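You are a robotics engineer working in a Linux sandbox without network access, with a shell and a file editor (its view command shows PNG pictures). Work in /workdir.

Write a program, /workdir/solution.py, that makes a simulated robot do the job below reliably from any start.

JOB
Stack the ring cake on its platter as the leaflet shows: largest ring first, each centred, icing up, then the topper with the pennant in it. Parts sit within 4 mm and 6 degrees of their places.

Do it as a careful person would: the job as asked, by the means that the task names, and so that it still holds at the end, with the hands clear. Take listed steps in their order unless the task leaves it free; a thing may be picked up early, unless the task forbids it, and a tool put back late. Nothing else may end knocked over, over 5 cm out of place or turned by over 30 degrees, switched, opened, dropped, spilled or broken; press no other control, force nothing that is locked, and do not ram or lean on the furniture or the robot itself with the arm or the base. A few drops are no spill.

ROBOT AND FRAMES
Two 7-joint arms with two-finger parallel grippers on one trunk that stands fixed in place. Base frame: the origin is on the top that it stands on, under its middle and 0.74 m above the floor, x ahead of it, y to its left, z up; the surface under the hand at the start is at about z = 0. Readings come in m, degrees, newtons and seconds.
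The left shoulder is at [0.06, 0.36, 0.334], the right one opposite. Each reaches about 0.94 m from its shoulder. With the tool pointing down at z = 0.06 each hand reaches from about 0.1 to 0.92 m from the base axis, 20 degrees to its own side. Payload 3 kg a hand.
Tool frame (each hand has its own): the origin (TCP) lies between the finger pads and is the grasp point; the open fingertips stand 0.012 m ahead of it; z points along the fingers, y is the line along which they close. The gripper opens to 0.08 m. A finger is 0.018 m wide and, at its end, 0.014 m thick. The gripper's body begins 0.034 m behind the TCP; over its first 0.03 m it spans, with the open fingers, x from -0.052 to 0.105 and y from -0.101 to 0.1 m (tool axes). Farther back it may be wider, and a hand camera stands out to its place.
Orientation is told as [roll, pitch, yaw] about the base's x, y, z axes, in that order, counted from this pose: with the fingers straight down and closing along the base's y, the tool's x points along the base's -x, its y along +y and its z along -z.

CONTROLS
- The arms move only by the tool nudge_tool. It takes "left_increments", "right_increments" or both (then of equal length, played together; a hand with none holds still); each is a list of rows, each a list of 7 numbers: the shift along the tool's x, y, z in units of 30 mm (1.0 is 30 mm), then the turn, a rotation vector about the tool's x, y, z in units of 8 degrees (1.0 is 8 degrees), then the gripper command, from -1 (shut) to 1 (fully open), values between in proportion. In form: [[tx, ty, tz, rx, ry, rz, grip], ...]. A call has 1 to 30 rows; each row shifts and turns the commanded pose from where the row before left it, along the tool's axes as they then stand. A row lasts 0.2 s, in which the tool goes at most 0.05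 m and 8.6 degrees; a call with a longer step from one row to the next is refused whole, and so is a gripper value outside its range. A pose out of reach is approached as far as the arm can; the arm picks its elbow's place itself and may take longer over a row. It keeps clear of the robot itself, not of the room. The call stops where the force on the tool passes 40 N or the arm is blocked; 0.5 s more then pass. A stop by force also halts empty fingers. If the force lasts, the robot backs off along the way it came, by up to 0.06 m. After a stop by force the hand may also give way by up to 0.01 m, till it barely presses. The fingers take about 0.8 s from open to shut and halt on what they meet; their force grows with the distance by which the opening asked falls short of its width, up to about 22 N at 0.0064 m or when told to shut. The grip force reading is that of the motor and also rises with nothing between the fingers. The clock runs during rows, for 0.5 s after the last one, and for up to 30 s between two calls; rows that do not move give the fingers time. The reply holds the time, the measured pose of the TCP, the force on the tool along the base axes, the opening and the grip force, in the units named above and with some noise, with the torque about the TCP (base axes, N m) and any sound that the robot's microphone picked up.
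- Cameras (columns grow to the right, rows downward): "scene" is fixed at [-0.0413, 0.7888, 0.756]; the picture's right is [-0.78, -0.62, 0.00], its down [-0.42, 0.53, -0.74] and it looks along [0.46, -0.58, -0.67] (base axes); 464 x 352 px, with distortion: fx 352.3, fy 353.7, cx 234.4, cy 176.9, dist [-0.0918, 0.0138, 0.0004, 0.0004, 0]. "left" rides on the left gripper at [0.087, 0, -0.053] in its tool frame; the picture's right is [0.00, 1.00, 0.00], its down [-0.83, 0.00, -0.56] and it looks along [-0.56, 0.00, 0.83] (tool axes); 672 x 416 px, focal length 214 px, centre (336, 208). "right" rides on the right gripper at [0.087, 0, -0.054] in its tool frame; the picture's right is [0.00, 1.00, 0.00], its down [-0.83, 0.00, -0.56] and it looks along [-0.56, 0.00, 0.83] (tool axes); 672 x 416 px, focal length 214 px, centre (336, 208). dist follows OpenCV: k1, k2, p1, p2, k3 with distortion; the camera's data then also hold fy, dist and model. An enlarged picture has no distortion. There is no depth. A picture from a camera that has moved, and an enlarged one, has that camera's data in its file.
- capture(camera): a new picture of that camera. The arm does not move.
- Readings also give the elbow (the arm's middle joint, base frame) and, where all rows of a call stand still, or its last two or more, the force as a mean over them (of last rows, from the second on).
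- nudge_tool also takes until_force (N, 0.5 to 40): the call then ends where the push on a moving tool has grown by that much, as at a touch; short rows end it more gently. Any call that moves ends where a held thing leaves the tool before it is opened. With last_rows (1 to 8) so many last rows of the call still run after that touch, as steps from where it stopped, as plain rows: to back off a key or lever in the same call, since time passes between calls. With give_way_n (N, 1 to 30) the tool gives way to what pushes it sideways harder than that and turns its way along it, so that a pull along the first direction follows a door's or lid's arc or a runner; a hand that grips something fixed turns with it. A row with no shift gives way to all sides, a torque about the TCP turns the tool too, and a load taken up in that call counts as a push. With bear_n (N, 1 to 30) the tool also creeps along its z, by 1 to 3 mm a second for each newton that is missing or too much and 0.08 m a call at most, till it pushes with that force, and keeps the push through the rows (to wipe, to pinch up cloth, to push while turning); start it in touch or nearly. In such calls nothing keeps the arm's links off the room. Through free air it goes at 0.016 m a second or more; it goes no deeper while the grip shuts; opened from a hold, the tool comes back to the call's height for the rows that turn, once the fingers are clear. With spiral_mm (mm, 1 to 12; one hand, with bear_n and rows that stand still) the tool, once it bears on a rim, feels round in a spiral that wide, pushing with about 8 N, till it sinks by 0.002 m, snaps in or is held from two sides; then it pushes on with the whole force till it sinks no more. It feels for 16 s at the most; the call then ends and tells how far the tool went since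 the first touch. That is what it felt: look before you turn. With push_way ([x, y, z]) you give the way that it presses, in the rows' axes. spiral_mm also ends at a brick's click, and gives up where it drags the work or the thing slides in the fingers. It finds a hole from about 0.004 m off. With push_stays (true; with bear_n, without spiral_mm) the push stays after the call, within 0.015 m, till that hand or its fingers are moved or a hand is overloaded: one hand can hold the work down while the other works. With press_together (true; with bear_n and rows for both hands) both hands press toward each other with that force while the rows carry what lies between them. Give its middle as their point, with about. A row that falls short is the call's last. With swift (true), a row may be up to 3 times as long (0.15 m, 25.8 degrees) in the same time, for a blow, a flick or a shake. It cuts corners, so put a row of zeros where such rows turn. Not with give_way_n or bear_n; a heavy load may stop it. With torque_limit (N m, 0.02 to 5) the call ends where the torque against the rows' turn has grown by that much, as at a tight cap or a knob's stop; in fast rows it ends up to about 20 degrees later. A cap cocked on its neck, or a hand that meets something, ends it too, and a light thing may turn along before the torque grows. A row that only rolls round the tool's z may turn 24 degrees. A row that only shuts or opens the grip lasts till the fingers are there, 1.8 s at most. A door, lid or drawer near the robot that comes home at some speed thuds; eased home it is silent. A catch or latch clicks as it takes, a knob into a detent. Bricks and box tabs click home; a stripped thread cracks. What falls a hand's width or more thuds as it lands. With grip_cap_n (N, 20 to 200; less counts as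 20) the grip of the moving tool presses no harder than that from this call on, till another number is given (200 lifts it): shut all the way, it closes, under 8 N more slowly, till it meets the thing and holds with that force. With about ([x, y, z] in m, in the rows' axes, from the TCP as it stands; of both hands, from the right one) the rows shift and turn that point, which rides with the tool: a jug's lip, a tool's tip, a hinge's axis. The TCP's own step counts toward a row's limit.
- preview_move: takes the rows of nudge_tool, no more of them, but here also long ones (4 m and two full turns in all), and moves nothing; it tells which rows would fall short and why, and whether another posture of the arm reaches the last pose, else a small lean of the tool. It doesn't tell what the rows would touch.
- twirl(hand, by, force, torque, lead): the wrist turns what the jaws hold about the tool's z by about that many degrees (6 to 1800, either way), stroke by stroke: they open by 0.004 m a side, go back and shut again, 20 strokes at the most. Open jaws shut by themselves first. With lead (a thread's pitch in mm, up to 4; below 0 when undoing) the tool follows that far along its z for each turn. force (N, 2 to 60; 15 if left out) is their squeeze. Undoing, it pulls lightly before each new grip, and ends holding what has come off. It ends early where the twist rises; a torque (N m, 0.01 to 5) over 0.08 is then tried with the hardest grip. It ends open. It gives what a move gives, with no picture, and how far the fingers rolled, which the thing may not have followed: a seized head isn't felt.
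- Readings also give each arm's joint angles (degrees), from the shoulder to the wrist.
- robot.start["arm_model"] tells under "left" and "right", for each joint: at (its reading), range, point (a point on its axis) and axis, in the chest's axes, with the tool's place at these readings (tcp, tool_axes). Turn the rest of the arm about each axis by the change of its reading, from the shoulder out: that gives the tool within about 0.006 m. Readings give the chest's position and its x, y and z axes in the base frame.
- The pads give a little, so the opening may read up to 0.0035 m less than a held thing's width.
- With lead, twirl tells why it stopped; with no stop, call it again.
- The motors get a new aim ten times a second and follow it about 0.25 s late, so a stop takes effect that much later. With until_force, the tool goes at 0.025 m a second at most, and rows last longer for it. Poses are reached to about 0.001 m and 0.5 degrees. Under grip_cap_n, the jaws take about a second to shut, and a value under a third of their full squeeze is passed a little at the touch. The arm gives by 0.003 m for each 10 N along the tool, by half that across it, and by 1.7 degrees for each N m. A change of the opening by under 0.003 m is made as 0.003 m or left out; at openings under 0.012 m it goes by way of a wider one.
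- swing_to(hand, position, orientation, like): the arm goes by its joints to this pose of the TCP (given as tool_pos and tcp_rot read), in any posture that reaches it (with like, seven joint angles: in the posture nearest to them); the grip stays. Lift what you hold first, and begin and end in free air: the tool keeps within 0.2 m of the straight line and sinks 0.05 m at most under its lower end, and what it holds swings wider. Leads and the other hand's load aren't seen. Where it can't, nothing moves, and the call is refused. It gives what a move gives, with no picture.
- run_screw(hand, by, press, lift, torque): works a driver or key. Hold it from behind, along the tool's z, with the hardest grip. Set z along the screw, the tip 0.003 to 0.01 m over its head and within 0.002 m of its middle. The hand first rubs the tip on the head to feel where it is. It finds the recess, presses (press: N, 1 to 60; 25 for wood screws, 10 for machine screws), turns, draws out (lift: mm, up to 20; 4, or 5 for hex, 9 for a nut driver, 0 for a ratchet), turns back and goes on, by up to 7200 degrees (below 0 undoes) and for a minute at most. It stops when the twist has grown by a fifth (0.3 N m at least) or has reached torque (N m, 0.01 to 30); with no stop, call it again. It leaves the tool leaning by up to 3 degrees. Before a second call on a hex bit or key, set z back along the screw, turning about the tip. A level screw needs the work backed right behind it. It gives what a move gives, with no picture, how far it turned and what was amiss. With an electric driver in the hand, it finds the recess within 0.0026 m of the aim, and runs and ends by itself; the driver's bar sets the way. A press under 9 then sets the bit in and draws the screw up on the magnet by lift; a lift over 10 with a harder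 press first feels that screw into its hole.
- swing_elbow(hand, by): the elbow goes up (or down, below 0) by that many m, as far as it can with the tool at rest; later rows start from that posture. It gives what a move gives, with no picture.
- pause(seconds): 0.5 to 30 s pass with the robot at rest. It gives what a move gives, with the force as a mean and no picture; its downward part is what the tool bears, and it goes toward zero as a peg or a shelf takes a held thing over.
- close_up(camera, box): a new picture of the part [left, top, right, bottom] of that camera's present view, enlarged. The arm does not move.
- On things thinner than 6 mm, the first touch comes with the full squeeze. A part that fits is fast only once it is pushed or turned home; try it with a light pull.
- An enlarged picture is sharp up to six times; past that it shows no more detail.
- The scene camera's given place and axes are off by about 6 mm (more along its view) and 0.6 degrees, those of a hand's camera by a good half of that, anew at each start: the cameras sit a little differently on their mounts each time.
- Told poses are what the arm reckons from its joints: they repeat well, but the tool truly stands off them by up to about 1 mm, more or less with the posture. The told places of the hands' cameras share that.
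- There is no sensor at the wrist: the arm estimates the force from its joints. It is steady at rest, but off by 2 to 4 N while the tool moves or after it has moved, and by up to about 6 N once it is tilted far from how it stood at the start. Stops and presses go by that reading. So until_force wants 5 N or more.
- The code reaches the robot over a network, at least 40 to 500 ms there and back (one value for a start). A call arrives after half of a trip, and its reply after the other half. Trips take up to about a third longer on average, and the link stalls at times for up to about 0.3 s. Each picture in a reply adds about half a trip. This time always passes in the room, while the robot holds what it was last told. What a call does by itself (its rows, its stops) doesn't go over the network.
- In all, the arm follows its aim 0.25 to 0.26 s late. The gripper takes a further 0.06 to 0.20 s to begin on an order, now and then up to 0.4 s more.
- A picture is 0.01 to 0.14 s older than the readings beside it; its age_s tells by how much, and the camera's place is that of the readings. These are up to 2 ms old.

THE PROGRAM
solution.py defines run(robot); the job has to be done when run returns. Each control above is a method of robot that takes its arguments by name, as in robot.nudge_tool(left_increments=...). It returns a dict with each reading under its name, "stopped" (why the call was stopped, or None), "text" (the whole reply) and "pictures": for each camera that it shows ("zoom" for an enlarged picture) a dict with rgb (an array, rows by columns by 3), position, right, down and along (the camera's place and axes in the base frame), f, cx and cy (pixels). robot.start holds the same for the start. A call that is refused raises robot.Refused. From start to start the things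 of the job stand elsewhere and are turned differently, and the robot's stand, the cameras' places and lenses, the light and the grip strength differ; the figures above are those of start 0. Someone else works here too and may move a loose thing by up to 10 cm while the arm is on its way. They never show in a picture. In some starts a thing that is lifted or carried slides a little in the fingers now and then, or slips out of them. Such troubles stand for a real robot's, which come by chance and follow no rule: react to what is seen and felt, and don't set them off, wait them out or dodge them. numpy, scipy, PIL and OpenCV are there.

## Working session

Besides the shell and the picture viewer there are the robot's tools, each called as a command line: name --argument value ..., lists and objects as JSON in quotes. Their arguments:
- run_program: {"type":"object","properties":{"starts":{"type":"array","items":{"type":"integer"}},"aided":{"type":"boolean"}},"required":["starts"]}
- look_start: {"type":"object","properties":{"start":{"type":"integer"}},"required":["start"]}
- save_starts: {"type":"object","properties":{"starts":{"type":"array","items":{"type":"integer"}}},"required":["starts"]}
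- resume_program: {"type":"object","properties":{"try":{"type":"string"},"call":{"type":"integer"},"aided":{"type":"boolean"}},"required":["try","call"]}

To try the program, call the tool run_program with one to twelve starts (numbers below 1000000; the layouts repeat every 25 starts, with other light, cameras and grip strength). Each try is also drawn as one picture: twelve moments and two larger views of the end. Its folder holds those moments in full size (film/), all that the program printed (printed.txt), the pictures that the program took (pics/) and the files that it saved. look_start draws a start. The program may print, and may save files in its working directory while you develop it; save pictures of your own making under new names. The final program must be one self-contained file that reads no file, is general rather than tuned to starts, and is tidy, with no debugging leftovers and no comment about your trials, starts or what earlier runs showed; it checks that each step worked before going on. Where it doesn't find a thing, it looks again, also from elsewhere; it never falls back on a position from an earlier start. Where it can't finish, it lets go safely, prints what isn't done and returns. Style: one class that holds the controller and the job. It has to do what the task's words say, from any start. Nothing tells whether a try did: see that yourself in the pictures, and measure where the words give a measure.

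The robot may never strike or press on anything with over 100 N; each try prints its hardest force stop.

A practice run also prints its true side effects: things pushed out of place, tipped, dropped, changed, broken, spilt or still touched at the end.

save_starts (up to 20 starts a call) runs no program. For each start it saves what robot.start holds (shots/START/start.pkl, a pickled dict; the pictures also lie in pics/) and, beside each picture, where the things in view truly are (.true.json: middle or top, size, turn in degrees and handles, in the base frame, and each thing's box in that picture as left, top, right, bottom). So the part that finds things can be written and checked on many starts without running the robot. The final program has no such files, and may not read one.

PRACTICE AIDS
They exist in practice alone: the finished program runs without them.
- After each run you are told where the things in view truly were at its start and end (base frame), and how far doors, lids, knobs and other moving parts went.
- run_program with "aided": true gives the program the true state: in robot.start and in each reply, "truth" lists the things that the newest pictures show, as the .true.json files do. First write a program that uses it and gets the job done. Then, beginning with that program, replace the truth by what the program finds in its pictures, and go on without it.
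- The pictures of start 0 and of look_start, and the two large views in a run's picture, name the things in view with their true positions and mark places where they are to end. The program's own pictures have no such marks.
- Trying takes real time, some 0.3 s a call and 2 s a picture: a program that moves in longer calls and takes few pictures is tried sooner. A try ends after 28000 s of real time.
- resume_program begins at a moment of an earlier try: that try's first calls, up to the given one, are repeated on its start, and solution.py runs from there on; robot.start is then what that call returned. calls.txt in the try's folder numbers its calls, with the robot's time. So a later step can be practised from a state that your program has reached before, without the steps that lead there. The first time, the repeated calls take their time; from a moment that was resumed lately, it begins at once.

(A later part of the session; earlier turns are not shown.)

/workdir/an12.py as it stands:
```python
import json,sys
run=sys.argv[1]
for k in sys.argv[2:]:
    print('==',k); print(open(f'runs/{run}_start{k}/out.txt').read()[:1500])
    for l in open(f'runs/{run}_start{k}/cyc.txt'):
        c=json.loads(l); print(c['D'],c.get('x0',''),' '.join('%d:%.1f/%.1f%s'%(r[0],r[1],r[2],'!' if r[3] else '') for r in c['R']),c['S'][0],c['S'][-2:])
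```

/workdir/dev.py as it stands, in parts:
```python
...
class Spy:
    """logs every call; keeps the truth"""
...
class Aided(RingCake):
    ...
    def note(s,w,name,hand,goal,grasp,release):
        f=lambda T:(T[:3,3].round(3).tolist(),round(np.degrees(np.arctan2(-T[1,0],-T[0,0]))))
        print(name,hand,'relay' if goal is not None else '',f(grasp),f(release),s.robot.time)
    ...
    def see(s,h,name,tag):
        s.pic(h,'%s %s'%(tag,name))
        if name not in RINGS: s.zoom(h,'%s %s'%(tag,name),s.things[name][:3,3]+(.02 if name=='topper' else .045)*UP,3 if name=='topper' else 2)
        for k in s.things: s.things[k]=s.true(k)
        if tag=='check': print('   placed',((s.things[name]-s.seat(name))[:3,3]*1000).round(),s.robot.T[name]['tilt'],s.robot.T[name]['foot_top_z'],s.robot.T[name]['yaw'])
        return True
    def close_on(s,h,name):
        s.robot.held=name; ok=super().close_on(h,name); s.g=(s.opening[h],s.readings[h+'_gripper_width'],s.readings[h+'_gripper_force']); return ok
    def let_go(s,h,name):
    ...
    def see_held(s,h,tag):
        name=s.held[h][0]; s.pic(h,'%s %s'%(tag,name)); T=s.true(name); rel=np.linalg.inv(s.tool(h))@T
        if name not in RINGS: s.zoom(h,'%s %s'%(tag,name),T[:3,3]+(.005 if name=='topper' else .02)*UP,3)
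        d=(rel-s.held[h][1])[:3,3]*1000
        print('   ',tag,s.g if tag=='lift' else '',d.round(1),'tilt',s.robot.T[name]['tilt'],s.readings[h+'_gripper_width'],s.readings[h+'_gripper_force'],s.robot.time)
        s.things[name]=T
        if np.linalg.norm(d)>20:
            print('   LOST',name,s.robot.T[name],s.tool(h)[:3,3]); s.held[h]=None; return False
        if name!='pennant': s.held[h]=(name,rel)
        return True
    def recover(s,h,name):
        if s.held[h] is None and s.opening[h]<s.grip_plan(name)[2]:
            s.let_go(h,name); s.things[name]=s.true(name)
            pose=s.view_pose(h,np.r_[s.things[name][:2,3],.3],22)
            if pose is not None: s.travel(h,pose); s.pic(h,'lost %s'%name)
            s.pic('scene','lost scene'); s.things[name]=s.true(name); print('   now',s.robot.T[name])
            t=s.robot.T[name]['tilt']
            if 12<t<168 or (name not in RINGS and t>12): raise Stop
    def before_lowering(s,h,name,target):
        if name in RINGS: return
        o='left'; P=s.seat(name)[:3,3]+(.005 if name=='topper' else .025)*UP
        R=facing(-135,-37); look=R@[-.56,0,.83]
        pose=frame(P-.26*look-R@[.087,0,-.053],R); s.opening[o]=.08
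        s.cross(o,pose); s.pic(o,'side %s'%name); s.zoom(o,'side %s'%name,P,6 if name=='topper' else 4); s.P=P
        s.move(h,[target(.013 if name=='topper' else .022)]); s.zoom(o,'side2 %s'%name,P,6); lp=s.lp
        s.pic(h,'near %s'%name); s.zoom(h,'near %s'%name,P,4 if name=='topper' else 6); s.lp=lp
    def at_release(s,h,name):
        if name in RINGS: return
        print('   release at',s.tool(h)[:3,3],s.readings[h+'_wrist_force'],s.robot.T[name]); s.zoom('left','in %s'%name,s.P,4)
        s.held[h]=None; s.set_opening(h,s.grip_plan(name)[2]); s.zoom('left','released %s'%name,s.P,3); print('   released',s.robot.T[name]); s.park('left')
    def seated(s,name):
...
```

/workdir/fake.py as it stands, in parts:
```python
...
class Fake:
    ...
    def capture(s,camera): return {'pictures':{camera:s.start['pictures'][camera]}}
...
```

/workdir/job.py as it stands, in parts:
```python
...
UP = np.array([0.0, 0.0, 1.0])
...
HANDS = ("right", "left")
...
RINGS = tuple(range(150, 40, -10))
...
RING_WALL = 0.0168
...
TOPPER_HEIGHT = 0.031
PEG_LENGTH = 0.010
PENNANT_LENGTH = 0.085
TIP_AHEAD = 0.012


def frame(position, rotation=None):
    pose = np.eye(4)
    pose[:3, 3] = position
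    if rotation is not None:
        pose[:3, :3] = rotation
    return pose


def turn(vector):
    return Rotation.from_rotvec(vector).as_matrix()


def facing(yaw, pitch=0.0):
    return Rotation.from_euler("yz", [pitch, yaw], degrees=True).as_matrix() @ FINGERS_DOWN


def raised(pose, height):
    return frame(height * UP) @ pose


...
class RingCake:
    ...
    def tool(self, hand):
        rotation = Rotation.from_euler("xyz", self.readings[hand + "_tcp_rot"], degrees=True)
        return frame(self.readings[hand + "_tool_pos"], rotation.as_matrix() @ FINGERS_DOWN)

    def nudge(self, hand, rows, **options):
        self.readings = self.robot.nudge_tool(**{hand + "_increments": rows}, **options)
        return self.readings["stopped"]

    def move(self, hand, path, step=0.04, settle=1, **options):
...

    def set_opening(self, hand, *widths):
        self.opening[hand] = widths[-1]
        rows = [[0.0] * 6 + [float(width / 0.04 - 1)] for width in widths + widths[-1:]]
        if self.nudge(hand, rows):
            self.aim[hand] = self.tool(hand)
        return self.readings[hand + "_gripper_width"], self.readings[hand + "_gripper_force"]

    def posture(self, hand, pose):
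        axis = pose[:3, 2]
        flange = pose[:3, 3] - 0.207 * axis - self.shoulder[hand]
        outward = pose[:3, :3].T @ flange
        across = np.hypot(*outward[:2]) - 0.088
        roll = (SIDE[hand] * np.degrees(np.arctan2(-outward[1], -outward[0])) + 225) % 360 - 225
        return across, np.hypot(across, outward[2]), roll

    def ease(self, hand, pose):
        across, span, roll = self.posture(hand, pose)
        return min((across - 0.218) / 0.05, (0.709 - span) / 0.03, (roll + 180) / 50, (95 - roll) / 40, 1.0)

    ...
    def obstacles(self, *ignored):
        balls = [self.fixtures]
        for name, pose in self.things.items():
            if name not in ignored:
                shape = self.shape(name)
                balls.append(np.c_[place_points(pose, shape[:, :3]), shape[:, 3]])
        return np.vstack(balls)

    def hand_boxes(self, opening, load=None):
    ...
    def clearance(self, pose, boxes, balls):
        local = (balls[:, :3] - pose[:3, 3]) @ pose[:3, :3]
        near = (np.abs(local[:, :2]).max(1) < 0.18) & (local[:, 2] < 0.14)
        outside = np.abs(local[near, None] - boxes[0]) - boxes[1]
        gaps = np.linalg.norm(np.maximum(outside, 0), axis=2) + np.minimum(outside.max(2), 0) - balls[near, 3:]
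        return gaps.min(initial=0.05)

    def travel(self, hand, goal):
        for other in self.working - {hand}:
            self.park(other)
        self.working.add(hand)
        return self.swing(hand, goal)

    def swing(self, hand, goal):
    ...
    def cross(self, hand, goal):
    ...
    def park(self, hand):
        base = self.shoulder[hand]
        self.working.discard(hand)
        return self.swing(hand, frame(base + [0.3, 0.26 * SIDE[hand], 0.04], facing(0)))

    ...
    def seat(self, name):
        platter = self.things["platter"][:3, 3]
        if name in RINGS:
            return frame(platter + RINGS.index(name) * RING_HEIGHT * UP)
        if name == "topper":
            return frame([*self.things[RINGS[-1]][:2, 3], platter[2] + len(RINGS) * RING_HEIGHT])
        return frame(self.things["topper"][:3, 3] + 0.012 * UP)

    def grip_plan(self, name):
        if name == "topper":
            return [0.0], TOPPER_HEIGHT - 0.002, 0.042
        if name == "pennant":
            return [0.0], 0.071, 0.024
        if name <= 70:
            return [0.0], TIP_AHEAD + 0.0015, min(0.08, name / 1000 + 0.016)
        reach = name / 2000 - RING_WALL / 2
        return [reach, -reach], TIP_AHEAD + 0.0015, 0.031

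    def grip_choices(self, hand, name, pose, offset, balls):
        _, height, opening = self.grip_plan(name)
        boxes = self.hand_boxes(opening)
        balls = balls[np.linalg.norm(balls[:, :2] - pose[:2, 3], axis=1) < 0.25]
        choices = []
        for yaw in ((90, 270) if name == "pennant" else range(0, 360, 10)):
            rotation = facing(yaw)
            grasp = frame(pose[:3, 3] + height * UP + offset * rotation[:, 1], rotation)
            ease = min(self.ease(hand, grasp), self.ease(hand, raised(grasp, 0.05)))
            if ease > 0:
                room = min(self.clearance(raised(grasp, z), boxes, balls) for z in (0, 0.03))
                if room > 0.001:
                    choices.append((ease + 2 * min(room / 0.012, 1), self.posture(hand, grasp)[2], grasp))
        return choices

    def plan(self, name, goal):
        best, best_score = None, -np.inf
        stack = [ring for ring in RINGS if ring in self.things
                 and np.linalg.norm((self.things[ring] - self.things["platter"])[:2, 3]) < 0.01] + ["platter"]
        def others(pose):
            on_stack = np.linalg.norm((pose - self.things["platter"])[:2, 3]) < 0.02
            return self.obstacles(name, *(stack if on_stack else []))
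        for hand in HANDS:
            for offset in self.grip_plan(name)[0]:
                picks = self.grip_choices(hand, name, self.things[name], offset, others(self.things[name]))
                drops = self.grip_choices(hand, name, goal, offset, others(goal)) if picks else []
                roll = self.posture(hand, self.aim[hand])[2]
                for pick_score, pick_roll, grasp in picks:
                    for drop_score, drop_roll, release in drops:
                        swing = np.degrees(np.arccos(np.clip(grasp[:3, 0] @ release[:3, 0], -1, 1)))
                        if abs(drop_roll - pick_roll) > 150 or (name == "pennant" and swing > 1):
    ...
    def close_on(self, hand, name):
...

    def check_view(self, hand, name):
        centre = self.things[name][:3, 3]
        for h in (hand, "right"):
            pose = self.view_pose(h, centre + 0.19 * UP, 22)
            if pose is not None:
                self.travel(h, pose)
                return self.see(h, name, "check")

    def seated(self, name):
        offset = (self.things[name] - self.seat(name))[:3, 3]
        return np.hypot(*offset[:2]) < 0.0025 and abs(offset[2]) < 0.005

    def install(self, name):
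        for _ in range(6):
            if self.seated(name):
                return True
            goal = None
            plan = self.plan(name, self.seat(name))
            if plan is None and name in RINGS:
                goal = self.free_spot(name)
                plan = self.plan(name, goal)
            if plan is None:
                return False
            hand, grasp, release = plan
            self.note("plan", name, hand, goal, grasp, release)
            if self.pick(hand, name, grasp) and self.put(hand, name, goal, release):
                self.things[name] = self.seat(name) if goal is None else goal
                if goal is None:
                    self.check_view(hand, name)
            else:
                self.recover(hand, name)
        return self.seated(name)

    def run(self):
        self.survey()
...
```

```bash
cd /workdir; python3 an12.py 013 1 5
```

```text
== 1
no grip 150
no grip 150
no grip 150
no grip 150
no grip 150
no grip 150

150 15 80:80.1/0.0 80:80.1/0.0 [-0.1, -1.0, 28.5, 0] [[-0.1, -1.0, 28.5, 0]]
150 17 80:78.8/0.1 80:78.8/0.0 80:78.8/0.0 80:78.8/0.0 80:78.8/0.0 [0.0, -0.5, 0.4, 0] [[-0.6, -0.4, 0.9, 0], [-0.6, -0.6, 0.5, 0]]
150 19 80:77.2/0.0 80:77.2/0.0 80:77.2/0.1 80:77.2/0.1 80:77.2/0.0 [0.2, -0.8, 0.6, 0] [[0.7, -0.5, 0.5, 0], [0.3, -0.0, 1.1, 0]]
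150 17 80:79.2/0.0 80:80.1/0.0 [2.9, -0.2, 28.0, 0] [[2.9, -0.2, 28.0, 0]]
120 0 58:57.9/0.0 58:58.1/0.0 [0.2, 0.6, 27.5, 0] [[0.2, 0.6, 27.5, 0]]
120 0 59:58.3/0.1 59:58.3/0.1 59:58.3/0.0 59:58.3/0.1 59:58.3/0.0 [-0.2, -0.4, 0.9, 0] [[-0.4, -0.4, 0.9, 0], [-0.7, -0.1, 0.5, 0]]
120 0 60:58.7/0.0 60:58.7/0.2 60:58.7/0.1 60:58.7/0.0 60:58.7/0.1 [0.3, 0.2, 0.4, 0] [[0.2, -0.1, 0.8, 0], [0.4, 0.1, 0.6, 0]]
80 0 16:16.3/0.0 16:16.3/0.0 16:16.3/0.1 16:16.3/0.1 16:16.3/0.1 [-0.1, -0.7, 0.7, 0] [[-0.6, 0.1, 0.3, 0], [-0.0, -0.2, 0.4, 0]]
80 0 17:16.3/0.1 17:16.3/0.1 17:16.3/0.0 17:16.3/0.2 17:16.3/0.0 [-0.4, 0.3, 0.4, 0] [[0.3, -0.4, 0.4, 0], [0.1, 0.4, 0.4, 0]]
80 0 18:17.2/0.1 18:17.2/0.1 18:17.2/0.0 18:17.2/0.1 18:17.2/0.0 [-0.8, 0.2, 0.4, 0] [[-0.4, 0.2, 0.8, 0], [-0.2, 0.4, 0.7, 0]]
== 5
   MOVED 150 [0.435, -0.204, 0.012] [0.432, -0.198, 0.012] tilt 0 nudge_tool 226.7 L [0.3595, 0.6198, 0.374] R [0.4197, 0.1483, 0.0473]
   MOVED 140 [0.445, -0.025, 0.012] [0.438, -0.018, 0.012] tilt 0 nudge_tool 226.7 L [0.3595, 0.6198, 0.374] R [0.4197, 0.1483, 0.0473]
   MOVED 130 [0.45, 0.495, 0.012] [0.434, 0.501, 0.012] tilt 0 nudge_tool 226.7 L [0.3595, 0.6198, 0.374] R [0.4197, 0.1483, 0.0473]
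   MOVED 120 [0.285, 0.054, 0.012] [0.277, 0.057, 0.012] tilt 0 nudge_tool 226.7 L [0.3595, 0.6198, 0.374] R [0.4197, 0.1483, 0.0473]
   MOVED 110 [0.31, 0.435, 0.012] [0.296, 0.439, 0.012] tilt 0 nudge_tool 226.7 L [0.3595, 0.6198, 0.374] R [0.4197, 0.1483, 0.0473]
   MOVED 100 [0.295, -0.09, 0.012] [0.29, -0.086, 0.012] tilt 0 nudge_tool 226.7 L [0.3595, 0.6198, 0.374] R [0.4197, 0.1483, 0.0473]
   MOVED 90 [0.29, -0.225, 0.012] [0.287, -0.221, 0.012] tilt 0 nudge_tool 226.7 L [0.3595, 0.6198, 0.374] R [0.4197, 0.1483, 0.0473]
   MOVED 70 [0.457, 0.351, 0.012] [0.444, 0.358, 0.012] tilt 0 nudge_tool 226.7 L [0.3595, 0.6198, 0.374] R [0.4197, 0.1483, 0.0473]
   MOVED 60 [0.314, 0.541, 0.012] [0.298, 0.545, 0.012] tilt 0 nudge_tool 226.7 L [0.3595, 0.6198, 0.374] R [0.4197, 0.1483, 0.0473]
   MOVED 50 [0.44, -0.205, 0.012] [0.437, -0.198, 0.012] tilt 0 nudge_tool 226.7 L [0.3595, 0.6198, 0.374] R [0.4197, 0.1483, 0.0473]
   MOVED topper [0.485, 0.275, 0.029] [0.473, 0.282, 0.029] tilt 0 nudge_tool 226.7 L [0.3595, 0.6198, 0.374] R [0.4197, 0.1483, 0.0473]
   MOVED pennant [0.485
150 15 80:80.2/0.0 80:80.2/0.0 [-0.0, -1.1, 27.9, 0] [[-0.0, -1.1, 27.9, 0]]
150 17 80:80.2/0.1 80:80.2/0.0 [0.6, 1.1, 27.3, 0] [[0.6, 1.1, 27.3, 0]]
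150 19 80:77.5/0.1 80:77.5/0.2 80:77.5/0.0 80:77.5/0.1 80:77.5/0.0 [-0.5, -1.1, 0.5, 0] [[-0.5, -0.0, 0.2, 0], [-0.1, -0.1, 0.4, 0]]
150 17 80:78.7/0.0 80:78.7/0.2 80:78.7/0.1 80:78.7/0.1 80:78.7/0.1 [0.4, -0.2, 0.3, 0] [[-0.0, -0.9, 0.3, 0], [-0.0, 0.3, 0.4, 0]]
150 15 80:80.2/0.1 80:80.2/0.1 [0.0, 0.4, 27.8, 0] [[0.0, 0.4, 27.8, 0]]
150 19 80:78.3/0.1 80:78.3/0.1 80:78.3/0.1 80:78.3/0.0 80:78.3/0.2 [-0.3, 0.9, 0.3, 0] [[-0.6, 0.5, 0.1, 0], [-0.7, 0.2, 0.2, 0]]
150 17 80:79.8/0.1 80:80.2/0.0 [1.4, -1.5, 27.8, 0] [[1.4, -1.5, 27.8, 0]]
150 21 80:77.5/0.1 80:77.5/0.1 80:77.5/0.0 80:77.5/0.1 80:77.5/0.1 [0.8, 0.2, 0.4, 0] [[0.3, 0.7, 0.2, 0], [0.0, 0.4, 0.8, 0]]
150 17 80:79.8/0.2 80:79.8/0.0 [0.2, -1.0, 28.2, 0] [[0.2, -1.0, 28.2, 0]]
150 17 80:78.7/0.1 80:78.7/0.0 80:78.7/0.0 80:78.7/0.1 80:78.7/0.0 [0.3, 0.6, 0.5, 0] [[0.3, 0.1, 0.9, 0], [-0.1, 0.3, 0.9, 0]]
120 0 58:57.8/0.0 58:57.8/0.0 [-0.4, -0.7, 27.2, 0] [[-0.4, -0.7, 27.2, 0]]
120 0 59:58.5/0.0 59:58.5/0.1 [-0.2, 0.7, 28.4, 0] [[-0.2, 0.7, 28.4, 0]]
120 0 60:58.5/0.0 60:58.5/0.0 60:58.5/0.1 60:58.5/0.1 60:58.5/0.1 [-0.4, -0.2, 0.9, 0] [[-0.4, -0.6, 1.1, 0], [0.0, 0.1, 0.7, 0]]
80 0 16:16.3/0.1 16:16.3/0.2 16:16.3/0.0 16:16.3/0.0 16:16.3/0.0 [0.2, -0.5, 0.4, 0] [[0.1, -0.4, 0.8, 0], [-0.2, -0.7, 0.1, 0]]
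80 0 17:16.7/0.0 17:16.7/0.0 17:16.7/0.2 17:16.7/0.2 17:16.7/0.0 [-0.2, 0.5, 0.6, 0] [[-0.3, 0.2, 0.3, 0], [-0.1, 0.2, -0.4, 0]]
```

```bash
cd /workdir; cp job.py job_old.py; python3 - <<'E'
s=open('job.py').read()
a=s.index("    def grip_plan(self, name):"); b=s.index("    def check_view(self, hand, name):")
new='''    def grip_plan(self, name):
        """Returns the opening to arrive with, the opening that holds, and the fingers' offset from the axis."""
        if name == "topper":
            return 0.042, 0.017, 0.0
        if name == "pennant":
            return 0.024, 0.0, 0.0
        if name <= 70:
            return min(0.08, name / 1000 + 0.018), name / 1000 - 0.005, 0.0
        hole = name / 2000 - RING_WALL
        reach = min(np.sqrt(hole ** 2 - FINGER_HALF ** 2), 0.0507)
        touch = 2 * (reach - FINGER_THICK)
        return touch - 0.013, touch + 0.0024, np.sqrt(hole ** 2 - reach ** 2) - FINGER_HALF

    def grasp(self, name, position, yaw, pitch):
        rotation = facing(yaw, pitch)
        if name not in RINGS:
            return frame(position + (TOPPER_HEIGHT - 0.002 if name == "topper" else 0.071) * UP, rotation)
        lean = np.radians(pitch)
        back = TIP_AHEAD + (FINGER_HALF * np.sin(lean) - 0.0065) / np.cos(lean)
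        return frame(position + 0.008 * UP - back * rotation[:, 2] + self.grip_plan(name)[2] * facing(yaw)[:, 0], rotation)

    def grip_choices(self, hand, name, position, pitch, balls):
        boxes = self.hand_boxes(self.grip_plan(name)[0])
        balls = balls[np.linalg.norm(balls[:, :2] - position[:2], axis=1) < 0.25]
        choices = []
        for yaw in ((90, 270) if name == "pennant" else range(0, 360, 10)):
            grasp = self.grasp(name, position, yaw, pitch)
            ease = min(self.ease(hand, grasp), self.ease(hand, raised(grasp, 0.05)))
            if ease > 0:
                room = min(self.clearance(raised(grasp, z), boxes, balls) for z in (0, 0.03, 0.07))
                if room > 0.001:
                    choices.append((min(2 * ease, 1) + 2 * min(room / 0.012, 1), self.posture(hand, grasp)[2], grasp))
        return choices

    def plan(self, name):
        best, best_score = None, -np.inf
        places = self.things[name][:3, 3], self.seat(name)[:3, 3]
        stack = [ring for ring in RINGS if np.hypot(*(self.things[ring][:2, 3] - places[1][:2])) < 0.01] + ["platter"]
        balls = [self.obstacles(name, *(stack if np.hypot(*(place - places[1])[:2]) < 0.02 else [])) for place in places]
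        for hand in HANDS:
            roll = self.posture(hand, self.aim[hand])[2]
            for pitch in (0, 10, 18) if name != "pennant" else (0,):
                picks, drops = (self.grip_choices(hand, name, place, pitch, near) for place, near in zip(places, balls))
                for pick_score, pick_roll, grasp in picks:
                    for drop_score, drop_roll, release in drops:
                        twist = abs(drop_roll - pick_roll)
                        if twist > 150 or (name == "pennant" and grasp[:3, 0] @ release[:3, 0] < 0.99):
                            continue
                        score = pick_score + drop_score - twist / 150 - abs(pick_roll - roll) / 500 - pitch / 40
                        if score > best_score:
                            best, best_score = (hand, grasp, release), score
        return best

    # ------------------------------------------------------------------ handling

    def take_hold(self, hand, name):
        free, hold, _ = self.grip_plan(name)
        if hold < free:
            width, force = self.set_opening(hand, hold)
            return force > 0.6 if name in RINGS else width > hold + 0.003
        for asked in (hold, min(hold + 0.0031, 0.08)):
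            if asked - self.set_opening(hand, asked)[0] > 0.001:
                return True
        return False

    def let_go(self, hand, name):
        self.held[hand] = None
        self.set_opening(hand, self.grip_plan(name)[0])
        self.move(hand, [raised(self.aim[hand], 0.03)], step=0.015, settle=0)

    def pick(self, hand, name, grasp):
        self.opening[hand] = self.grip_plan(name)[0]
        for height in (0.075, 0.024):
            before = self.things[name][:3, 3].copy()
            target = raised(grasp, height)
            if not (self.travel(hand, target) if height > 0.05 else self.move(hand, [target])):
                return False
            if not self.see(hand, name, "look%d" % (height * 1000)):
                return False
            shift = self.things[name][:3, 3] - before
            if np.linalg.norm(shift) > 0.006:
                return False
            grasp = frame([*shift[:2], 0]) @ grasp
        self.move(hand, [raised(grasp, 0.017)], settle=0)
        if not self.move(hand, [grasp], step=0.003, until_force=6):
            self.move(hand, [raised(self.aim[hand], 0.04)])
            return False
        if not self.take_hold(hand, name):
            self.let_go(hand, name)
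            return False
        self.held[hand] = (name, np.linalg.inv(self.tool(hand)) @ self.things[name])
        for _ in range(3):
            if self.move(hand, [raised(grasp, 0.028)], step=0.012):
                break
        return self.see_held(hand, "lift")

    def over_seat(self, hand, rotation, gap):
        """The pose of the hand in which what it holds stands upright, that far above its seat."""
        name, held = self.held[hand]
        rotation = turn(np.cross(rotation @ held[:3, 2], UP)) @ rotation
        return frame(self.seat(name)[:3, 3] + gap * UP - rotation @ held[:3, 3], rotation)

    def put(self, hand, name, release):
        target = lambda gap: self.over_seat(hand, release[:3, :3], gap)
        depth = {"topper": PEG_LENGTH, "pennant": 0.019}.get(name, 0)
        for _ in range(8):
            arrived = self.cross(hand, target(depth + 0.014))
            if not self.see_held(hand, "over"):
                return False
            if arrived:
                break
        self.before_lowering(hand, name, target)
        for _ in range(4):
            if self.move(hand, [target(depth + 0.006)], settle=0):
                break
        for _ in range(4):
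            if self.move(hand, [target(0.0005)], step=0.002, until_force=5) or "force" in str(self.readings["stopped"]):
                break
        self.at_release(hand, name)
        self.let_go(hand, name)
        return True

'''
s=s[:a]+new+s[b:]
a=s.index("            goal = None\n"); b=s.index("        return self.seated(name)\n\n    def run")
s=s[:a]+'''            plan = self.plan(name)
            if plan is None:
                return False
            hand, grasp, release = plan
            self.note("plan", name, hand, None, grasp, release)
            if self.pick(hand, name, grasp) and self.put(hand, name, release):
                self.things[name] = self.seat(name)
                self.check_view(hand, name)
            else:
                self.recover(hand, name)
'''+s[b:]
s=s.replace("TIP_AHEAD = 0.012\n","TIP_AHEAD = 0.012\nFINGER_HALF = 0.009\nFINGER_THICK = 0.01345\n")
s=s.replace('''    def set_opening(self, hand, *widths):
        self.opening[hand] = widths[-1]
        rows = [[0.0] * 6 + [float(width / 0.04 - 1)] for width in widths + widths[-1:]]
        if self.nudge(hand, rows):''','''    def set_opening(self, hand, width):
        self.opening[hand] = width
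        if self.nudge(hand, [[0.0] * 6 + [float(width / 0.04 - 1)]] * 2):''')
s=s.replace("centre + 0.19 * UP, 22","np.r_[centre[:2], max(0.3, centre[2] + 0.2)], 22")
open('job.py','w').write(s)
d=open('dev.py').read()
d=d.replace("def close_on(s,h,name):\n        s.robot.held=name; ok=super().close_on(h,name)","def take_hold(s,h,name):\n        s.robot.held=name; ok=super().take_hold(h,name)")
d=d.replace("if s.held[h] is None and s.opening[h]<s.grip_plan(name)[2]:","if s.held[h] is None and s.opening[h]!=s.grip_plan(name)[0]:").replace("s.set_opening(h,s.grip_plan(name)[2])","s.set_opening(h,s.grip_plan(name)[0])")
d=d.replace("round(np.degrees(np.arctan2(-T[1,0],-T[0,0]))))","round(np.degrees(np.arctan2(-T[1,0],-T[0,0]))),round(np.degrees(np.arccos(min(1,-T[2,2])))))")
d=d.replace("        if name!='pennant': s.held[h]=(name,rel)\n","        if name!='pennant' and np.linalg.norm(d)>1.5: s.held[h]=(name,rel)\n")
d=d.replace("s.move(h,[target(.013 if name=='topper' else .022)])","s.move(h,[target(.013 if name=='topper' else .023)])")
open('dev.py','w').write(d)
E
cat fake.py | head -50
```

```text
"""kinematic stand-in for dry runs of the planner"""
import pickle,json,sys,numpy as np,time
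from dev import *
class Fake:
    class Refused(Exception): pass
    def __init__(s,k):
        s.start=pickle.load(open(f'shots/{k}/start.pkl','rb')); s.r={k:v for k,v in s.start.items() if k!='pictures'}
        T={}
        for c in('scene','left','right'):
            for kk in (k,):
                d=json.load(open(f'shots/{kk}/pics/000_{c}.true.json')); d=d if isinstance(d,list) else d.get('things',d)
                for t in d:
                    if 'size' in t: T[(t['name'],round(max(t['size']),2))]=t
        s.T=list(T.values()); s.start['truth']=[dict(t) for t in s.T]; s.hold=None; s.t=0; s.trace=[]
    def pose(s,h): return frame(s.r[h+'_tool_pos'],Rotation.from_euler('xyz',s.r[h+'_tcp_rot'],degrees=True).as_matrix()@FINGERS_DOWN)
    def nudge_tool(s,**kw):
        h='left' if 'left_increments' in kw else 'right'; P=s.pose(h); assert len(kw[h+'_increments'])<=30
        for r in kw[h+'_increments']:
            assert np.linalg.norm(r[:3])*.03<=.05 and np.linalg.norm(r[3:6])*8<=8.6 and abs(r[6])<=1,r
            P=P@frame(np.array(r[:3])*.03,turn(np.radians(r[3:6])*8)); s.t+=.2; s.trace.append((h,P))
            w=(r[6]+1)*.04; name=s.spy.held
            if name and (h=='right' or name in RINGS) and w<s.j.grip_plan(name)[2]-1e-4:
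                t=[t for t in s.T if (key(t)==name or(key(t)=='ring' and round(max(t['size'])*1000)==name))][0]
                if s.hold is None: s.hold=np.linalg.inv(P)@frame(t['centre'])
                t['centre']=(P@s.hold)[:3,3].round(4).tolist()
            elif h=='right' or name in RINGS or not name: s.hold=None
        s.t+=.8; s.r.update({h+'_tool_pos':P[:3,3].round(5).tolist(),h+'_tcp_rot':Rotation.from_matrix(P[:3,:3]@FINGERS_DOWN).as_euler('xyz',degrees=True).tolist(),h+'_gripper_width':{'topper':.024,'pennant':.006}.get(s.spy.held,w),h+'_gripper_force':9,'time':round(s.t,1),'stopped':None,'truth':[dict(t) for t in s.T]}); return dict(s.r)
    def capture(s,camera): return {'pictures':{camera:s.start['pictures'][camera]}}
    def close_up(s,**kw): return {}
if __name__=='__main__':
    f=Fake(int(sys.argv[1])); print(len(f.T)); spy=Spy(f); f.spy=spy; j=Aided(spy); f.j=j; t0=time.time(); j.run(); print(time.time()-t0,f.t)
    for h in HANDS:
        A=np.array([j.posture(h,P) for hh,P in f.trace if hh==h]); print(h,A.min(0),A.max(0))
```

```bash
cd /workdir; python3 - <<'E'
s=open('fake.py').read()
s=s.replace("and w<s.j.grip_plan(name)[2]-1e-4:","and abs(w-s.j.grip_plan(name)[0])>1e-4:")
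s=s.replace(".get(s.spy.held,w),",".get(s.spy.held,w-.0015),")
s=s.replace("    def capture(","    def swing_to(s,hand,position,orientation,like):\n        s.r.update({hand+'_tool_pos':position,hand+'_tcp_rot':orientation,'stopped':None}); s.t+=2; return dict(s.r)\n    def capture(")
open('fake.py','w').write(s)
E
for k in 0 3; do python3 fake.py $k 2>&1 | grep -v "^   " ; done
```

```text
16
150 right  ([0.427, -0.19, 0.019], -50, 0) ([0.28, 0.25, 0.038], 0, 0) 39.2
140 right  ([0.438, -0.024, 0.019], -10, 0) ([0.293, 0.248, 0.052], 20, 0) 67.4
130 left  ([0.452, 0.495, 0.021], 10, 18) ([0.302, 0.249, 0.067], -30, 18) 94.0
120 right  ([0.285, 0.055, 0.019], 100, 0) ([0.3, 0.25, 0.078], 110, 0) 124.0
110 right  ([0.309, 0.433, 0.021], -120, 18) ([0.298, 0.248, 0.094], -140, 18) 152.8
100 right  ([0.295, -0.09, 0.019], 180, 0) ([0.3, 0.25, 0.105], -160, 0) 179.0
90 right  ([0.308, -0.209, 0.021], 40, 18) ([0.3, 0.252, 0.12], 80, 18) 206.0
80 right  ([0.47, 0.12, 0.019], 30, 0) ([0.3, 0.25, 0.131], 50, 0) 234.2
70 right  ([0.463, 0.358, 0.021], -130, 18) ([0.298, 0.248, 0.147], -140, 18) 260.2
not done: 60
2.650578260421753 290.19999999999754
right [   0.20631761    0.26979586 -168.54209467] [  0.68649444   0.69937322 125.15288578]
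left [   0.17011746    0.24705941 -115.62394294] [ 0.40323659  0.42786501 79.47263973]
16
150 right  ([0.427, -0.24, 0.019], -50, 0) ([0.28, 0.2, 0.038], 0, 0) 39.2
140 right  ([0.438, -0.074, 0.019], -10, 0) ([0.293, 0.198, 0.052], 20, 0) 67.4
130 left  ([0.452, 0.444, 0.021], -30, 18) ([0.3, 0.198, 0.067], -80, 18) 94.0
120 right  ([0.285, 0.005, 0.019], 100, 0) ([0.3, 0.2, 0.078], 110, 0) 124.0
110 right  ([0.309, 0.385, 0.02], -160, 10) ([0.299, 0.2, 0.093], -160, 10) 152.8
100 right  ([0.294, -0.139, 0.02], 120, 10) ([0.299, 0.201, 0.106], 140, 10) 179.0
90 left  ([0.273, -0.27, 0.02], -90, 10) ([0.301, 0.199, 0.119], -50, 10) 206.2
80 right  ([0.47, 0.07, 0.019], 30, 0) ([0.3, 0.2, 0.131], 50, 0) 237.2
70 right  ([0.463, 0.31, 0.021], 170, 18) ([0.298, 0.2, 0.147], 180, 18) 266.2
60 left  ([0.332, 0.499, 0.021], 20, 18) ([0.302, 0.198, 0.16], -40, 18) 292.0
50 right  ([0.44, -0.255, 0.019], -50, 0) ([0.3, 0.2, 0.171], 0, 0) 321.4
topper right  ([0.485, 0.225, 0.048], 40, 0) ([0.3, 0.2, 0.2], 50, 0) 351.8
pennant right  ([0.485, 0.158, 0.075], 90, 0) ([0.3, 0.2, 0.254], 90, 0) 389.4
3.771699905395508 431.5999999999951
right [   0.23654851    0.24505565 -132.5127881 ] [  0.68632823   0.68983702 125.17295689]
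left [   0.19318943    0.23758932 -125.14643247] [ 0.61988598  0.63292583 79.44426004]
```

```bash
cd /workdir; cat > solution.py <<'E'
import sys; sys.path.insert(0,'/workdir')
from dev import *
def run(robot):
    sys.stdout=open('out.txt','w',buffering=1); spy=Spy(robot); j=Aided(spy); j.park('right'); h='left'; j.opening[h]=.03
    base=j.shoulder[h]
    for pitch,dy in((0,0),(10,0),(18,0),(25,0),(18,40),(18,-40),(25,40),(25,-40)):
        for z in(.06,.15,.23,.32):
            az=-25; e=np.array([np.cos(np.radians(az)),np.sin(np.radians(az)),0]); R=facing(az+dy,pitch)
            P0=frame(np.r_[(base+.36*e)[:2],z],R)
            if z==.06:
                if not j.swing(h,raised(P0,.09)): print('no swing')
            if z>.06: j.move(h,[P0])
            cur=j.aim[h]; rows=[]; poses=[]; last=cur
            for r in [.36]+list(np.arange(.32,.17,-.01)):
                g=frame(np.r_[(base+r*e)[:2],z],R); rows.append([*(R.T@(g-last)[:3,3]/.03),0,0,0,-.25]); last=g; poses.append((r,g))
            t=robot.preview_move(left_increments=np.array(rows).tolist())['text']
            print(pitch,dy,z,t[:330].replace('\n',' '))
            if z==.06 : print('   ',[(i+1,round(r,2),round(j.posture(h,g)[0],3),round(j.posture(h,g)[1],3)) for i,(r,g) in enumerate(poses)][3::3])
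E
```

```text
(no output)
```

run_program --starts '[0]' --aided true

```text
start 0: the program ran to its end; ended at 62 s after 75 calls; force stops 0; side effects: none; picture: runs/014_start0/film.png
truly, at the start (base frame, m): almond cake ring middle [0.44, -0.205, 0.012], turned -90.0 degrees; almond cake ring middle [0.445, -0.025, 0.012], turned -90.0 degrees; almond cake ring middle [0.45, 0.495, 0.012], turned -90.0 degrees; almond cake ring middle [0.285, 0.055, 0.012], turned -90.0 degrees; almond cake ring middle [0.31, 0.435, 0.012], turned -90.0 degrees; almond cake ring middle [0.295, -0.09, 0.012], turned -90.0 degrees; almond cake ring middle [0.306, -0.211, 0.012], turned 1.0 degrees; almond cake ring middle [0.47, 0.12, 0.012], turned -90.0 degrees; almond cake ring middle [0.465, 0.36, 0.012], turned -90.0 degrees; almond cake ring middle [0.33, 0.548, 0.012], turned -90.0 degrees; almond cake ring middle [0.44, -0.205, 0.012], turned -90.0 degrees; striped cake topper middle [0.485, 0.275, 0.029], turned -90.0 degrees; cake pennant middle [0.485, 0.19, 0.046], turned -90.0 degrees; ring cake leaflet middle [0.63, 0.145, 0.133], turned -90.0 degrees; cake platter middle [0.3, 0.25, 0.015], turned -90.0 degrees; pastry board middle [0.36, 0.145, 0.013], turned -90.0 degrees
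truly, at the end (base frame, m): almond cake ring middle [0.44, -0.205, 0.012], turned -90.0 degrees; almond cake ring middle [0.445, -0.025, 0.012], turned -90.0 degrees; almond cake ring middle [0.45, 0.495, 0.012], turned -90.0 degrees; almond cake ring middle [0.285, 0.055, 0.012], turned -90.0 degrees; almond cake ring middle [0.31, 0.435, 0.012], turned -90.0 degrees; almond cake ring middle [0.295, -0.09, 0.012], turned -90.0 degrees; almond cake ring middle [0.306, -0.211, 0.012], turned 1.0 degrees; almond cake ring middle [0.47, 0.12, 0.012], turned -90.0 degrees; almond cake ring middle [0.465, 0.36, 0.012], turned -90.0 degrees; almond cake ring middle [0.33, 0.548, 0.012], turned -90.0 degrees; almond cake ring middle [0.44, -0.205, 0.012], turned -90.0 degrees; striped cake topper middle [0.485, 0.275, 0.029], turned -90.0 degrees; cake pennant middle [0.485, 0.19, 0.046], turned -90.0 degrees; cake platter middle [0.3, 0.25, 0.015], turned -90.0 degrees; pastry board middle [0.36, 0.145, 0.013], turned -90.0 degrees; ring cake leaflet middle [0.63, 0.145, 0.133], turned -90.0 degrees
```

```bash
cd /workdir; cut -c1-260 runs/014_start0/out.txt | sed 's/np.float64//g'
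```

```text
0 0 0.06 left hand would fall short: row 11, 12, 13, 14, 15, 16 (row 11: joint 4 at its end (1 is at the shoulder); short by 0.009 m and 0.0 degrees; no clear posture reaches the last pose from here; it does with the tool turned by [-10.0, 28.0, 0.0] degrees a
    [(4, (0.3), (0.212), (0.222)), (7, (0.27), (0.182), (0.194)), (10, (0.24), (0.152), (0.166)), (13, (0.21), (0.122), (0.139)), (16, np.fl
0 0 0.15 left hand would fall short: row 9, 10, 11, 12, 13, 14, 15, 16 (row 9: joint 2, 4 at its end (1 is at the shoulder); short by 0.008 m and 0.0 degrees; another posture of the arm reaches the last pose)
0 0 0.23 left hand would fall short: row 12, 13, 14, 15, 16 (row 12: joint 2, 4 at its end (1 is at the shoulder); short by 0.011 m and 0.0 degrees; no clear posture reaches the last pose from here; it does with the tool turned by [-10.0, 28.0, 0.0] degrees ab
0 0 0.32 every row is in reach
10 0 0.06 left hand would fall short: row 14, 15, 16 (row 14: joint 4 at its end (1 is at the shoulder); short by 0.011 m and 0.0 degrees; no clear posture reaches the last pose from here; it does with the tool turned by [-5.0, 14.0, 2.0] degrees about the bas
    [(4, (0.3), (0.255), (0.255)), (7, (0.27), (0.225), (0.226)), (10, (0.24), (0.196), (0.197)), (13, (0.21), (0.166), (0.168)), (16, np.fl
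10 0 0.15 left hand would fall short: row 13, 14, 15, 16 (row 13: joint 2, 4 at its end (1 is at the shoulder); short by 0.007 m and 0.0 degrees; no clear posture reaches the last pose from here; it does with the tool turned by [-5.0, 14.0, 2.0] degrees about 
10 0 0.23 left hand would fall short: row 15, 16 (row 15: the arm would meet the robot's body; short by 0.005 m and 0.0 degrees; no clear posture reaches the last pose from here; it does with the tool turned by [-5.0, 14.0, 2.0] degrees about the base axes)
10 0 0.32 every row is in reach
18 0 0.06 left hand would fall short: row 16 (row 16: joint 4 at its end (1 is at the shoulder); short by 0.006 m and 0.0 degrees; no clear posture reaches the last pose from here; it does with the tool turned by [-5.0, 14.0, 3.0] degrees about the base axes)
    [(4, (0.3), (0.282), (0.285)), (7, (0.27), (0.253), (0.255)), (10, (0.24), (0.225), (0.226)), (13, (0.21), (0.196), (0.197)), (16, np.fl
18 0 0.15 left hand would fall short: row 16 (row 16: joint 2, 4 at its end (1 is at the shoulder); short by 0.005 m and 0.0 degrees; no clear posture reaches the last pose from here; it does with the tool turned by [-5.0, 14.0, 3.0] degrees about the base axe
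18 0 0.23 every row is in reach
18 0 0.32 every row is in reach
25 0 0.06 every row is in reach
    [(4, (0.3), (0.3), (0.312)), (7, (0.27), (0.273), (0.282)), (10, (0.24), (0.245), (0.253)), (13, (0.21), (0.218), (0.223)), (16, np.floa
25 0 0.15 every row is in reach
25 0 0.23 every row is in reach
25 0 0.32 every row is in reach
18 40 0.06 left hand would fall short: row 15, 16 (row 15: joint 4 at its end (1 is at the shoulder); short by 0.006 m and 0.0 degrees; another posture of the arm reaches the last pose)
    [(4, (0.3), (0.271), (0.272)), (7, (0.27), (0.243), (0.243)), (10, (0.24), (0.214), (0.214)), (13, (0.21), (0.185), (0.185)), (16, np.fl
18 40 0.15 left hand would fall short: row 14, 15, 16 (row 14: the arm would meet the robot's body; short by 0.004 m and 0.0 degrees; no clear posture reaches the last pose from here; it does with the tool turned by [-4.0, 14.0, 0.0] degrees about the base axe
18 40 0.23 left hand would fall short: row 16 (row 16: the arm would meet the robot's body; short by 0.009 m and 0.0 degrees; no clear posture reaches the last pose from here; it does with the tool turned by [-12.0, 8.0, 3.0] degrees about the base axes)
18 40 0.32 every row is in reach
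18 -40 0.06 left hand would fall short: row 15, 16 (row 15: joint 4 at its end (1 is at the shoulder); short by 0.006 m and 0.0 degrees; another posture of the arm reaches the last pose)
    [(4, (0.3), (0.271), (0.272)), (7, (0.27), (0.243), (0.243)), (10, (0.24), (0.214), (0.214)), (13, (0.21), (0.185), (0.185)), (16, np.fl
18 -40 0.15 left hand would fall short: row 15, 16 (row 15: joint 2, 4 at its end (1 is at the shoulder); short by 0.012 m and 0.0 degrees; no clear posture reaches the last pose from here; it does with the tool turned by [-6.0, 13.0, 5.0] degrees about the ba
18 -40 0.23 every row is in reach
18 -40 0.32 every row is in reach
25 40 0.06 every row is in reach
    [(4, (0.3), (0.289), (0.294)), (7, (0.27), (0.261), (0.265)), (10, (0.24), (0.234), (0.237)), (13, (0.21), (0.206), (0.208)), (16, np.fl
25 40 0.15 every row is in reach
25 40 0.23 every row is in reach
25 40 0.32 every row is in reach
25 -40 0.06 every row is in reach
    [(4, (0.3), (0.289), (0.294)), (7, (0.27), (0.261), (0.265)), (10, (0.24), (0.234), (0.237)), (13, (0.21), (0.206), (0.208)), (16, np.fl
25 -40 0.15 every row is in reach
25 -40 0.23 every row is in reach
25 -40 0.32 every row is in reach
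```

```bash
cd /workdir; python3 - <<'E'
s=open('job.py').read()
s=s.replace("return min((across - 0.218) / 0.05, (0.709 - span) / 0.03, (roll + 180) / 50, (95 - roll) / 40, 1.0)","near = min(across - 0.195, span - 0.222) / 0.03\n        return min(near, (0.709 - span) / 0.06, (roll + 180) / 70, (95 - roll) / 50, 1.0)")
s=s.replace("min(2 * ease, 1) + 2","ease + 2")
open('job.py','w').write(s)
E
for k in 0 3 4; do python3 fake.py $k 2>&1 | grep -v "^   " ; done; echo "import sys; sys.path.insert(0,'/workdir')
from dev import run" > solution.py
```

```text
16
150 right  ([0.423, -0.195, 0.019], -30, 0) ([0.283, 0.24, 0.038], 30, 0) 39.2
140 right  ([0.438, -0.025, 0.019], 0, 0) ([0.294, 0.246, 0.052], 30, 0) 68.0
130 left  ([0.452, 0.495, 0.021], 10, 18) ([0.302, 0.249, 0.067], -30, 18) 94.6
120 right  ([0.285, 0.055, 0.019], 100, 0) ([0.3, 0.25, 0.078], 110, 0) 124.6
110 left  ([0.312, 0.435, 0.021], 10, 18) ([0.302, 0.249, 0.094], -30, 18) 153.4
100 right  ([0.295, -0.09, 0.019], 90, 0) ([0.3, 0.25, 0.105], 110, 0) 182.6
90 right  ([0.308, -0.209, 0.021], 40, 18) ([0.3, 0.252, 0.12], 80, 18) 212.6
80 right  ([0.47, 0.12, 0.019], 30, 0) ([0.3, 0.25, 0.131], 50, 0) 240.8
70 left  ([0.467, 0.359, 0.021], -30, 18) ([0.302, 0.248, 0.147], -50, 18) 266.8
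60 left  ([0.332, 0.549, 0.021], 30, 18) ([0.302, 0.249, 0.16], -30, 18) 295.4
50 right  ([0.442, -0.203, 0.021], 50, 18) ([0.3, 0.252, 0.173], 90, 18) 321.8
topper right  ([0.485, 0.275, 0.048], 140, 10) ([0.3, 0.25, 0.2], 150, 10) 352.6
pennant right  ([0.485, 0.208, 0.075], 90, 0) ([0.3, 0.25, 0.254], 90, 0) 390.2
3.208193302154541 432.39999999999503
right [  0.20631761   0.26979586 -83.2108607 ] [  0.6828701    0.69769721 125.15288578]
left [   0.17011355    0.24356276 -132.54934735] [ 0.40323659  0.42786501 79.47263973]
16
150 right  ([0.423, -0.245, 0.019], -30, 0) ([0.283, 0.19, 0.038], 30, 0) 39.2
140 right  ([0.438, -0.075, 0.019], 0, 0) ([0.294, 0.196, 0.052], 30, 0) 68.0
130 left  ([0.452, 0.444, 0.021], -30, 18) ([0.3, 0.198, 0.067], -80, 18) 94.6
120 right  ([0.285, 0.005, 0.019], 100, 0) ([0.3, 0.2, 0.078], 110, 0) 124.6
110 right  ([0.31, 0.385, 0.019], 120, 0) ([0.3, 0.2, 0.092], 120, 0) 153.4
100 right  ([0.295, -0.139, 0.02], 100, 10) ([0.299, 0.201, 0.106], 120, 10) 179.6
90 left  ([0.273, -0.27, 0.02], -90, 10) ([0.301, 0.199, 0.119], -50, 10) 206.8
80 right  ([0.47, 0.07, 0.019], 30, 0) ([0.3, 0.2, 0.131], 50, 0) 237.8
70 left  ([0.467, 0.309, 0.021], -30, 18) ([0.301, 0.198, 0.147], -60, 18) 266.8
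60 left  ([0.332, 0.498, 0.021], 0, 18) ([0.301, 0.198, 0.16], -60, 18) 295.4
50 right  ([0.442, -0.253, 0.021], 50, 18) ([0.3, 0.202, 0.173], 100, 18) 321.8
topper right  ([0.485, 0.225, 0.048], 140, 10) ([0.3, 0.2, 0.2], 150, 10) 352.4
pennant right  ([0.485, 0.158, 0.075], 90, 0) ([0.3, 0.2, 0.254], 90, 0) 390.0
4.014071226119995 432.19999999999504
right [  0.23892005   0.25700028 -85.32695292] [  0.69795421   0.71341936 125.17295689]
left [   0.19514165    0.23758932 -125.14643247] [ 0.61988598  0.63292583 79.44426004]
16
150 right  ([0.423, -0.245, 0.019], -30, 0) ([0.283, 0.19, 0.038], 30, 0) 39.4
140 right  ([0.438, -0.075, 0.019], 0, 0) ([0.294, 0.196, 0.052], 30, 0) 68.2
130 left  ([0.508, 0.444, 0.021], -30, 18) ([0.3, 0.198, 0.067], -80, 18) 94.8
120 right  ([0.285, 0.005, 0.019], 100, 0) ([0.3, 0.2, 0.078], 110, 0) 125.0
110 right  ([0.31, 0.385, 0.019], 120, 0) ([0.3, 0.2, 0.092], 120, 0) 153.8
100 right  ([0.295, -0.139, 0.02], 100, 10) ([0.299, 0.201, 0.106], 120, 10) 180.0
90 left  ([0.293, -0.258, 0.02], -80, 10) ([0.301, 0.199, 0.119], -40, 10) 207.2
80 right  ([0.47, 0.07, 0.019], 30, 0) ([0.3, 0.2, 0.131], 50, 0) 238.2
70 left  ([0.467, 0.309, 0.021], -30, 18) ([0.301, 0.198, 0.147], -60, 18) 267.2
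60 left  ([0.332, 0.498, 0.021], 0, 18) ([0.301, 0.198, 0.16], -60, 18) 295.8
50 right  ([0.442, -0.253, 0.021], 50, 18) ([0.3, 0.202, 0.173], 100, 18) 322.2
topper right  ([0.485, 0.225, 0.048], 140, 10) ([0.3, 0.2, 0.2], 150, 10) 352.8
pennant right  ([0.485, 0.158, 0.075], 90, 0) ([0.3, 0.2, 0.254], 90, 0) 390.4
4.379244565963745 432.5999999999951
right [  0.23876952   0.25686706 -85.32645664] [  0.69782759   0.71331621 125.17551084]
left [   0.19508342    0.23877544 -125.12297752] [ 0.61662309  0.63002688 79.46232221]
```

```bash
cd /workdir; python3 - <<'E'
s=open('job.py').read()
s=s.replace("- abs(pick_roll - roll) / 500 - pitch / 40\n","- abs(pick_roll - roll) / 500 - pitch / 25\n                        score -= abs(places[0][1] - self.shoulder[hand][1])\n")
s=s.replace("(0, 10, 18) if name","(0, 10, 18, 24) if name")
open('job.py','w').write(s)
E
for k in 0 3; do python3 fake.py $k 2>&1 | grep -v "^   " ; done
```

```text
16
150 right  ([0.423, -0.195, 0.019], -30, 0) ([0.283, 0.24, 0.038], 30, 0) 39.2
140 right  ([0.438, -0.025, 0.019], 0, 0) ([0.294, 0.246, 0.052], 30, 0) 68.0
130 left  ([0.452, 0.495, 0.021], 10, 18) ([0.302, 0.249, 0.067], -30, 18) 94.6
120 right  ([0.285, 0.055, 0.019], 100, 0) ([0.3, 0.25, 0.078], 110, 0) 124.6
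110 left  ([0.314, 0.434, 0.021], -10, 24) ([0.302, 0.247, 0.094], -50, 24) 153.4
100 right  ([0.295, -0.09, 0.019], 90, 0) ([0.3, 0.25, 0.105], 110, 0) 182.6
90 right  ([0.308, -0.208, 0.021], 50, 24) ([0.299, 0.254, 0.121], 100, 24) 212.6
80 right  ([0.47, 0.12, 0.019], 30, 0) ([0.3, 0.25, 0.131], 50, 0) 240.8
70 left  ([0.467, 0.359, 0.021], -30, 18) ([0.302, 0.248, 0.147], -50, 18) 266.8
60 left  ([0.332, 0.549, 0.021], 30, 18) ([0.302, 0.249, 0.16], -30, 18) 295.4
50 right  ([0.442, -0.203, 0.021], 50, 18) ([0.3, 0.252, 0.173], 90, 18) 321.8
topper right  ([0.485, 0.275, 0.048], 40, 0) ([0.3, 0.25, 0.2], 50, 0) 352.6
pennant right  ([0.485, 0.208, 0.075], 90, 0) ([0.3, 0.25, 0.254], 90, 0) 390.2
4.175532579421997 432.39999999999503
right [  0.20322107   0.27026182 -76.84358844] [  0.67612895   0.69331228 125.15288578]
left [   0.16579358    0.24388266 -132.54934735] [ 0.40323659  0.42786501 79.47263973]
16
150 right  ([0.423, -0.245, 0.019], -30, 0) ([0.283, 0.19, 0.038], 30, 0) 39.2
140 right  ([0.438, -0.075, 0.019], 0, 0) ([0.294, 0.196, 0.052], 30, 0) 68.0
130 left  ([0.452, 0.444, 0.021], -30, 18) ([0.3, 0.198, 0.067], -80, 18) 94.6
120 right  ([0.285, 0.005, 0.019], 100, 0) ([0.3, 0.2, 0.078], 110, 0) 124.6
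110 left  ([0.314, 0.384, 0.021], -10, 24) ([0.302, 0.197, 0.094], -50, 24) 153.4
100 right  ([0.295, -0.14, 0.019], 80, 0) ([0.3, 0.2, 0.105], 100, 0) 182.6
90 right  ([0.275, -0.266, 0.021], 50, 24) ([0.3, 0.204, 0.121], 90, 24) 212.6
80 right  ([0.47, 0.07, 0.019], 30, 0) ([0.3, 0.2, 0.131], 50, 0) 240.6
70 left  ([0.467, 0.309, 0.021], -30, 18) ([0.301, 0.198, 0.147], -60, 18) 266.6
60 left  ([0.332, 0.498, 0.021], 0, 18) ([0.301, 0.198, 0.16], -60, 18) 295.2
50 right  ([0.442, -0.253, 0.021], 50, 18) ([0.3, 0.202, 0.173], 100, 18) 321.6
topper right  ([0.485, 0.225, 0.048], 40, 0) ([0.3, 0.2, 0.2], 50, 0) 352.2
pennant right  ([0.485, 0.158, 0.075], 90, 0) ([0.3, 0.2, 0.254], 90, 0) 389.8
3.548600196838379 431.99999999999505
right [  0.15210611   0.23186544 -70.85410299] [  0.63522335   0.67377403 125.17295689]
left [   0.16940373    0.25311295 -125.14643247] [ 0.39552119  0.41902382 79.44426004]
```

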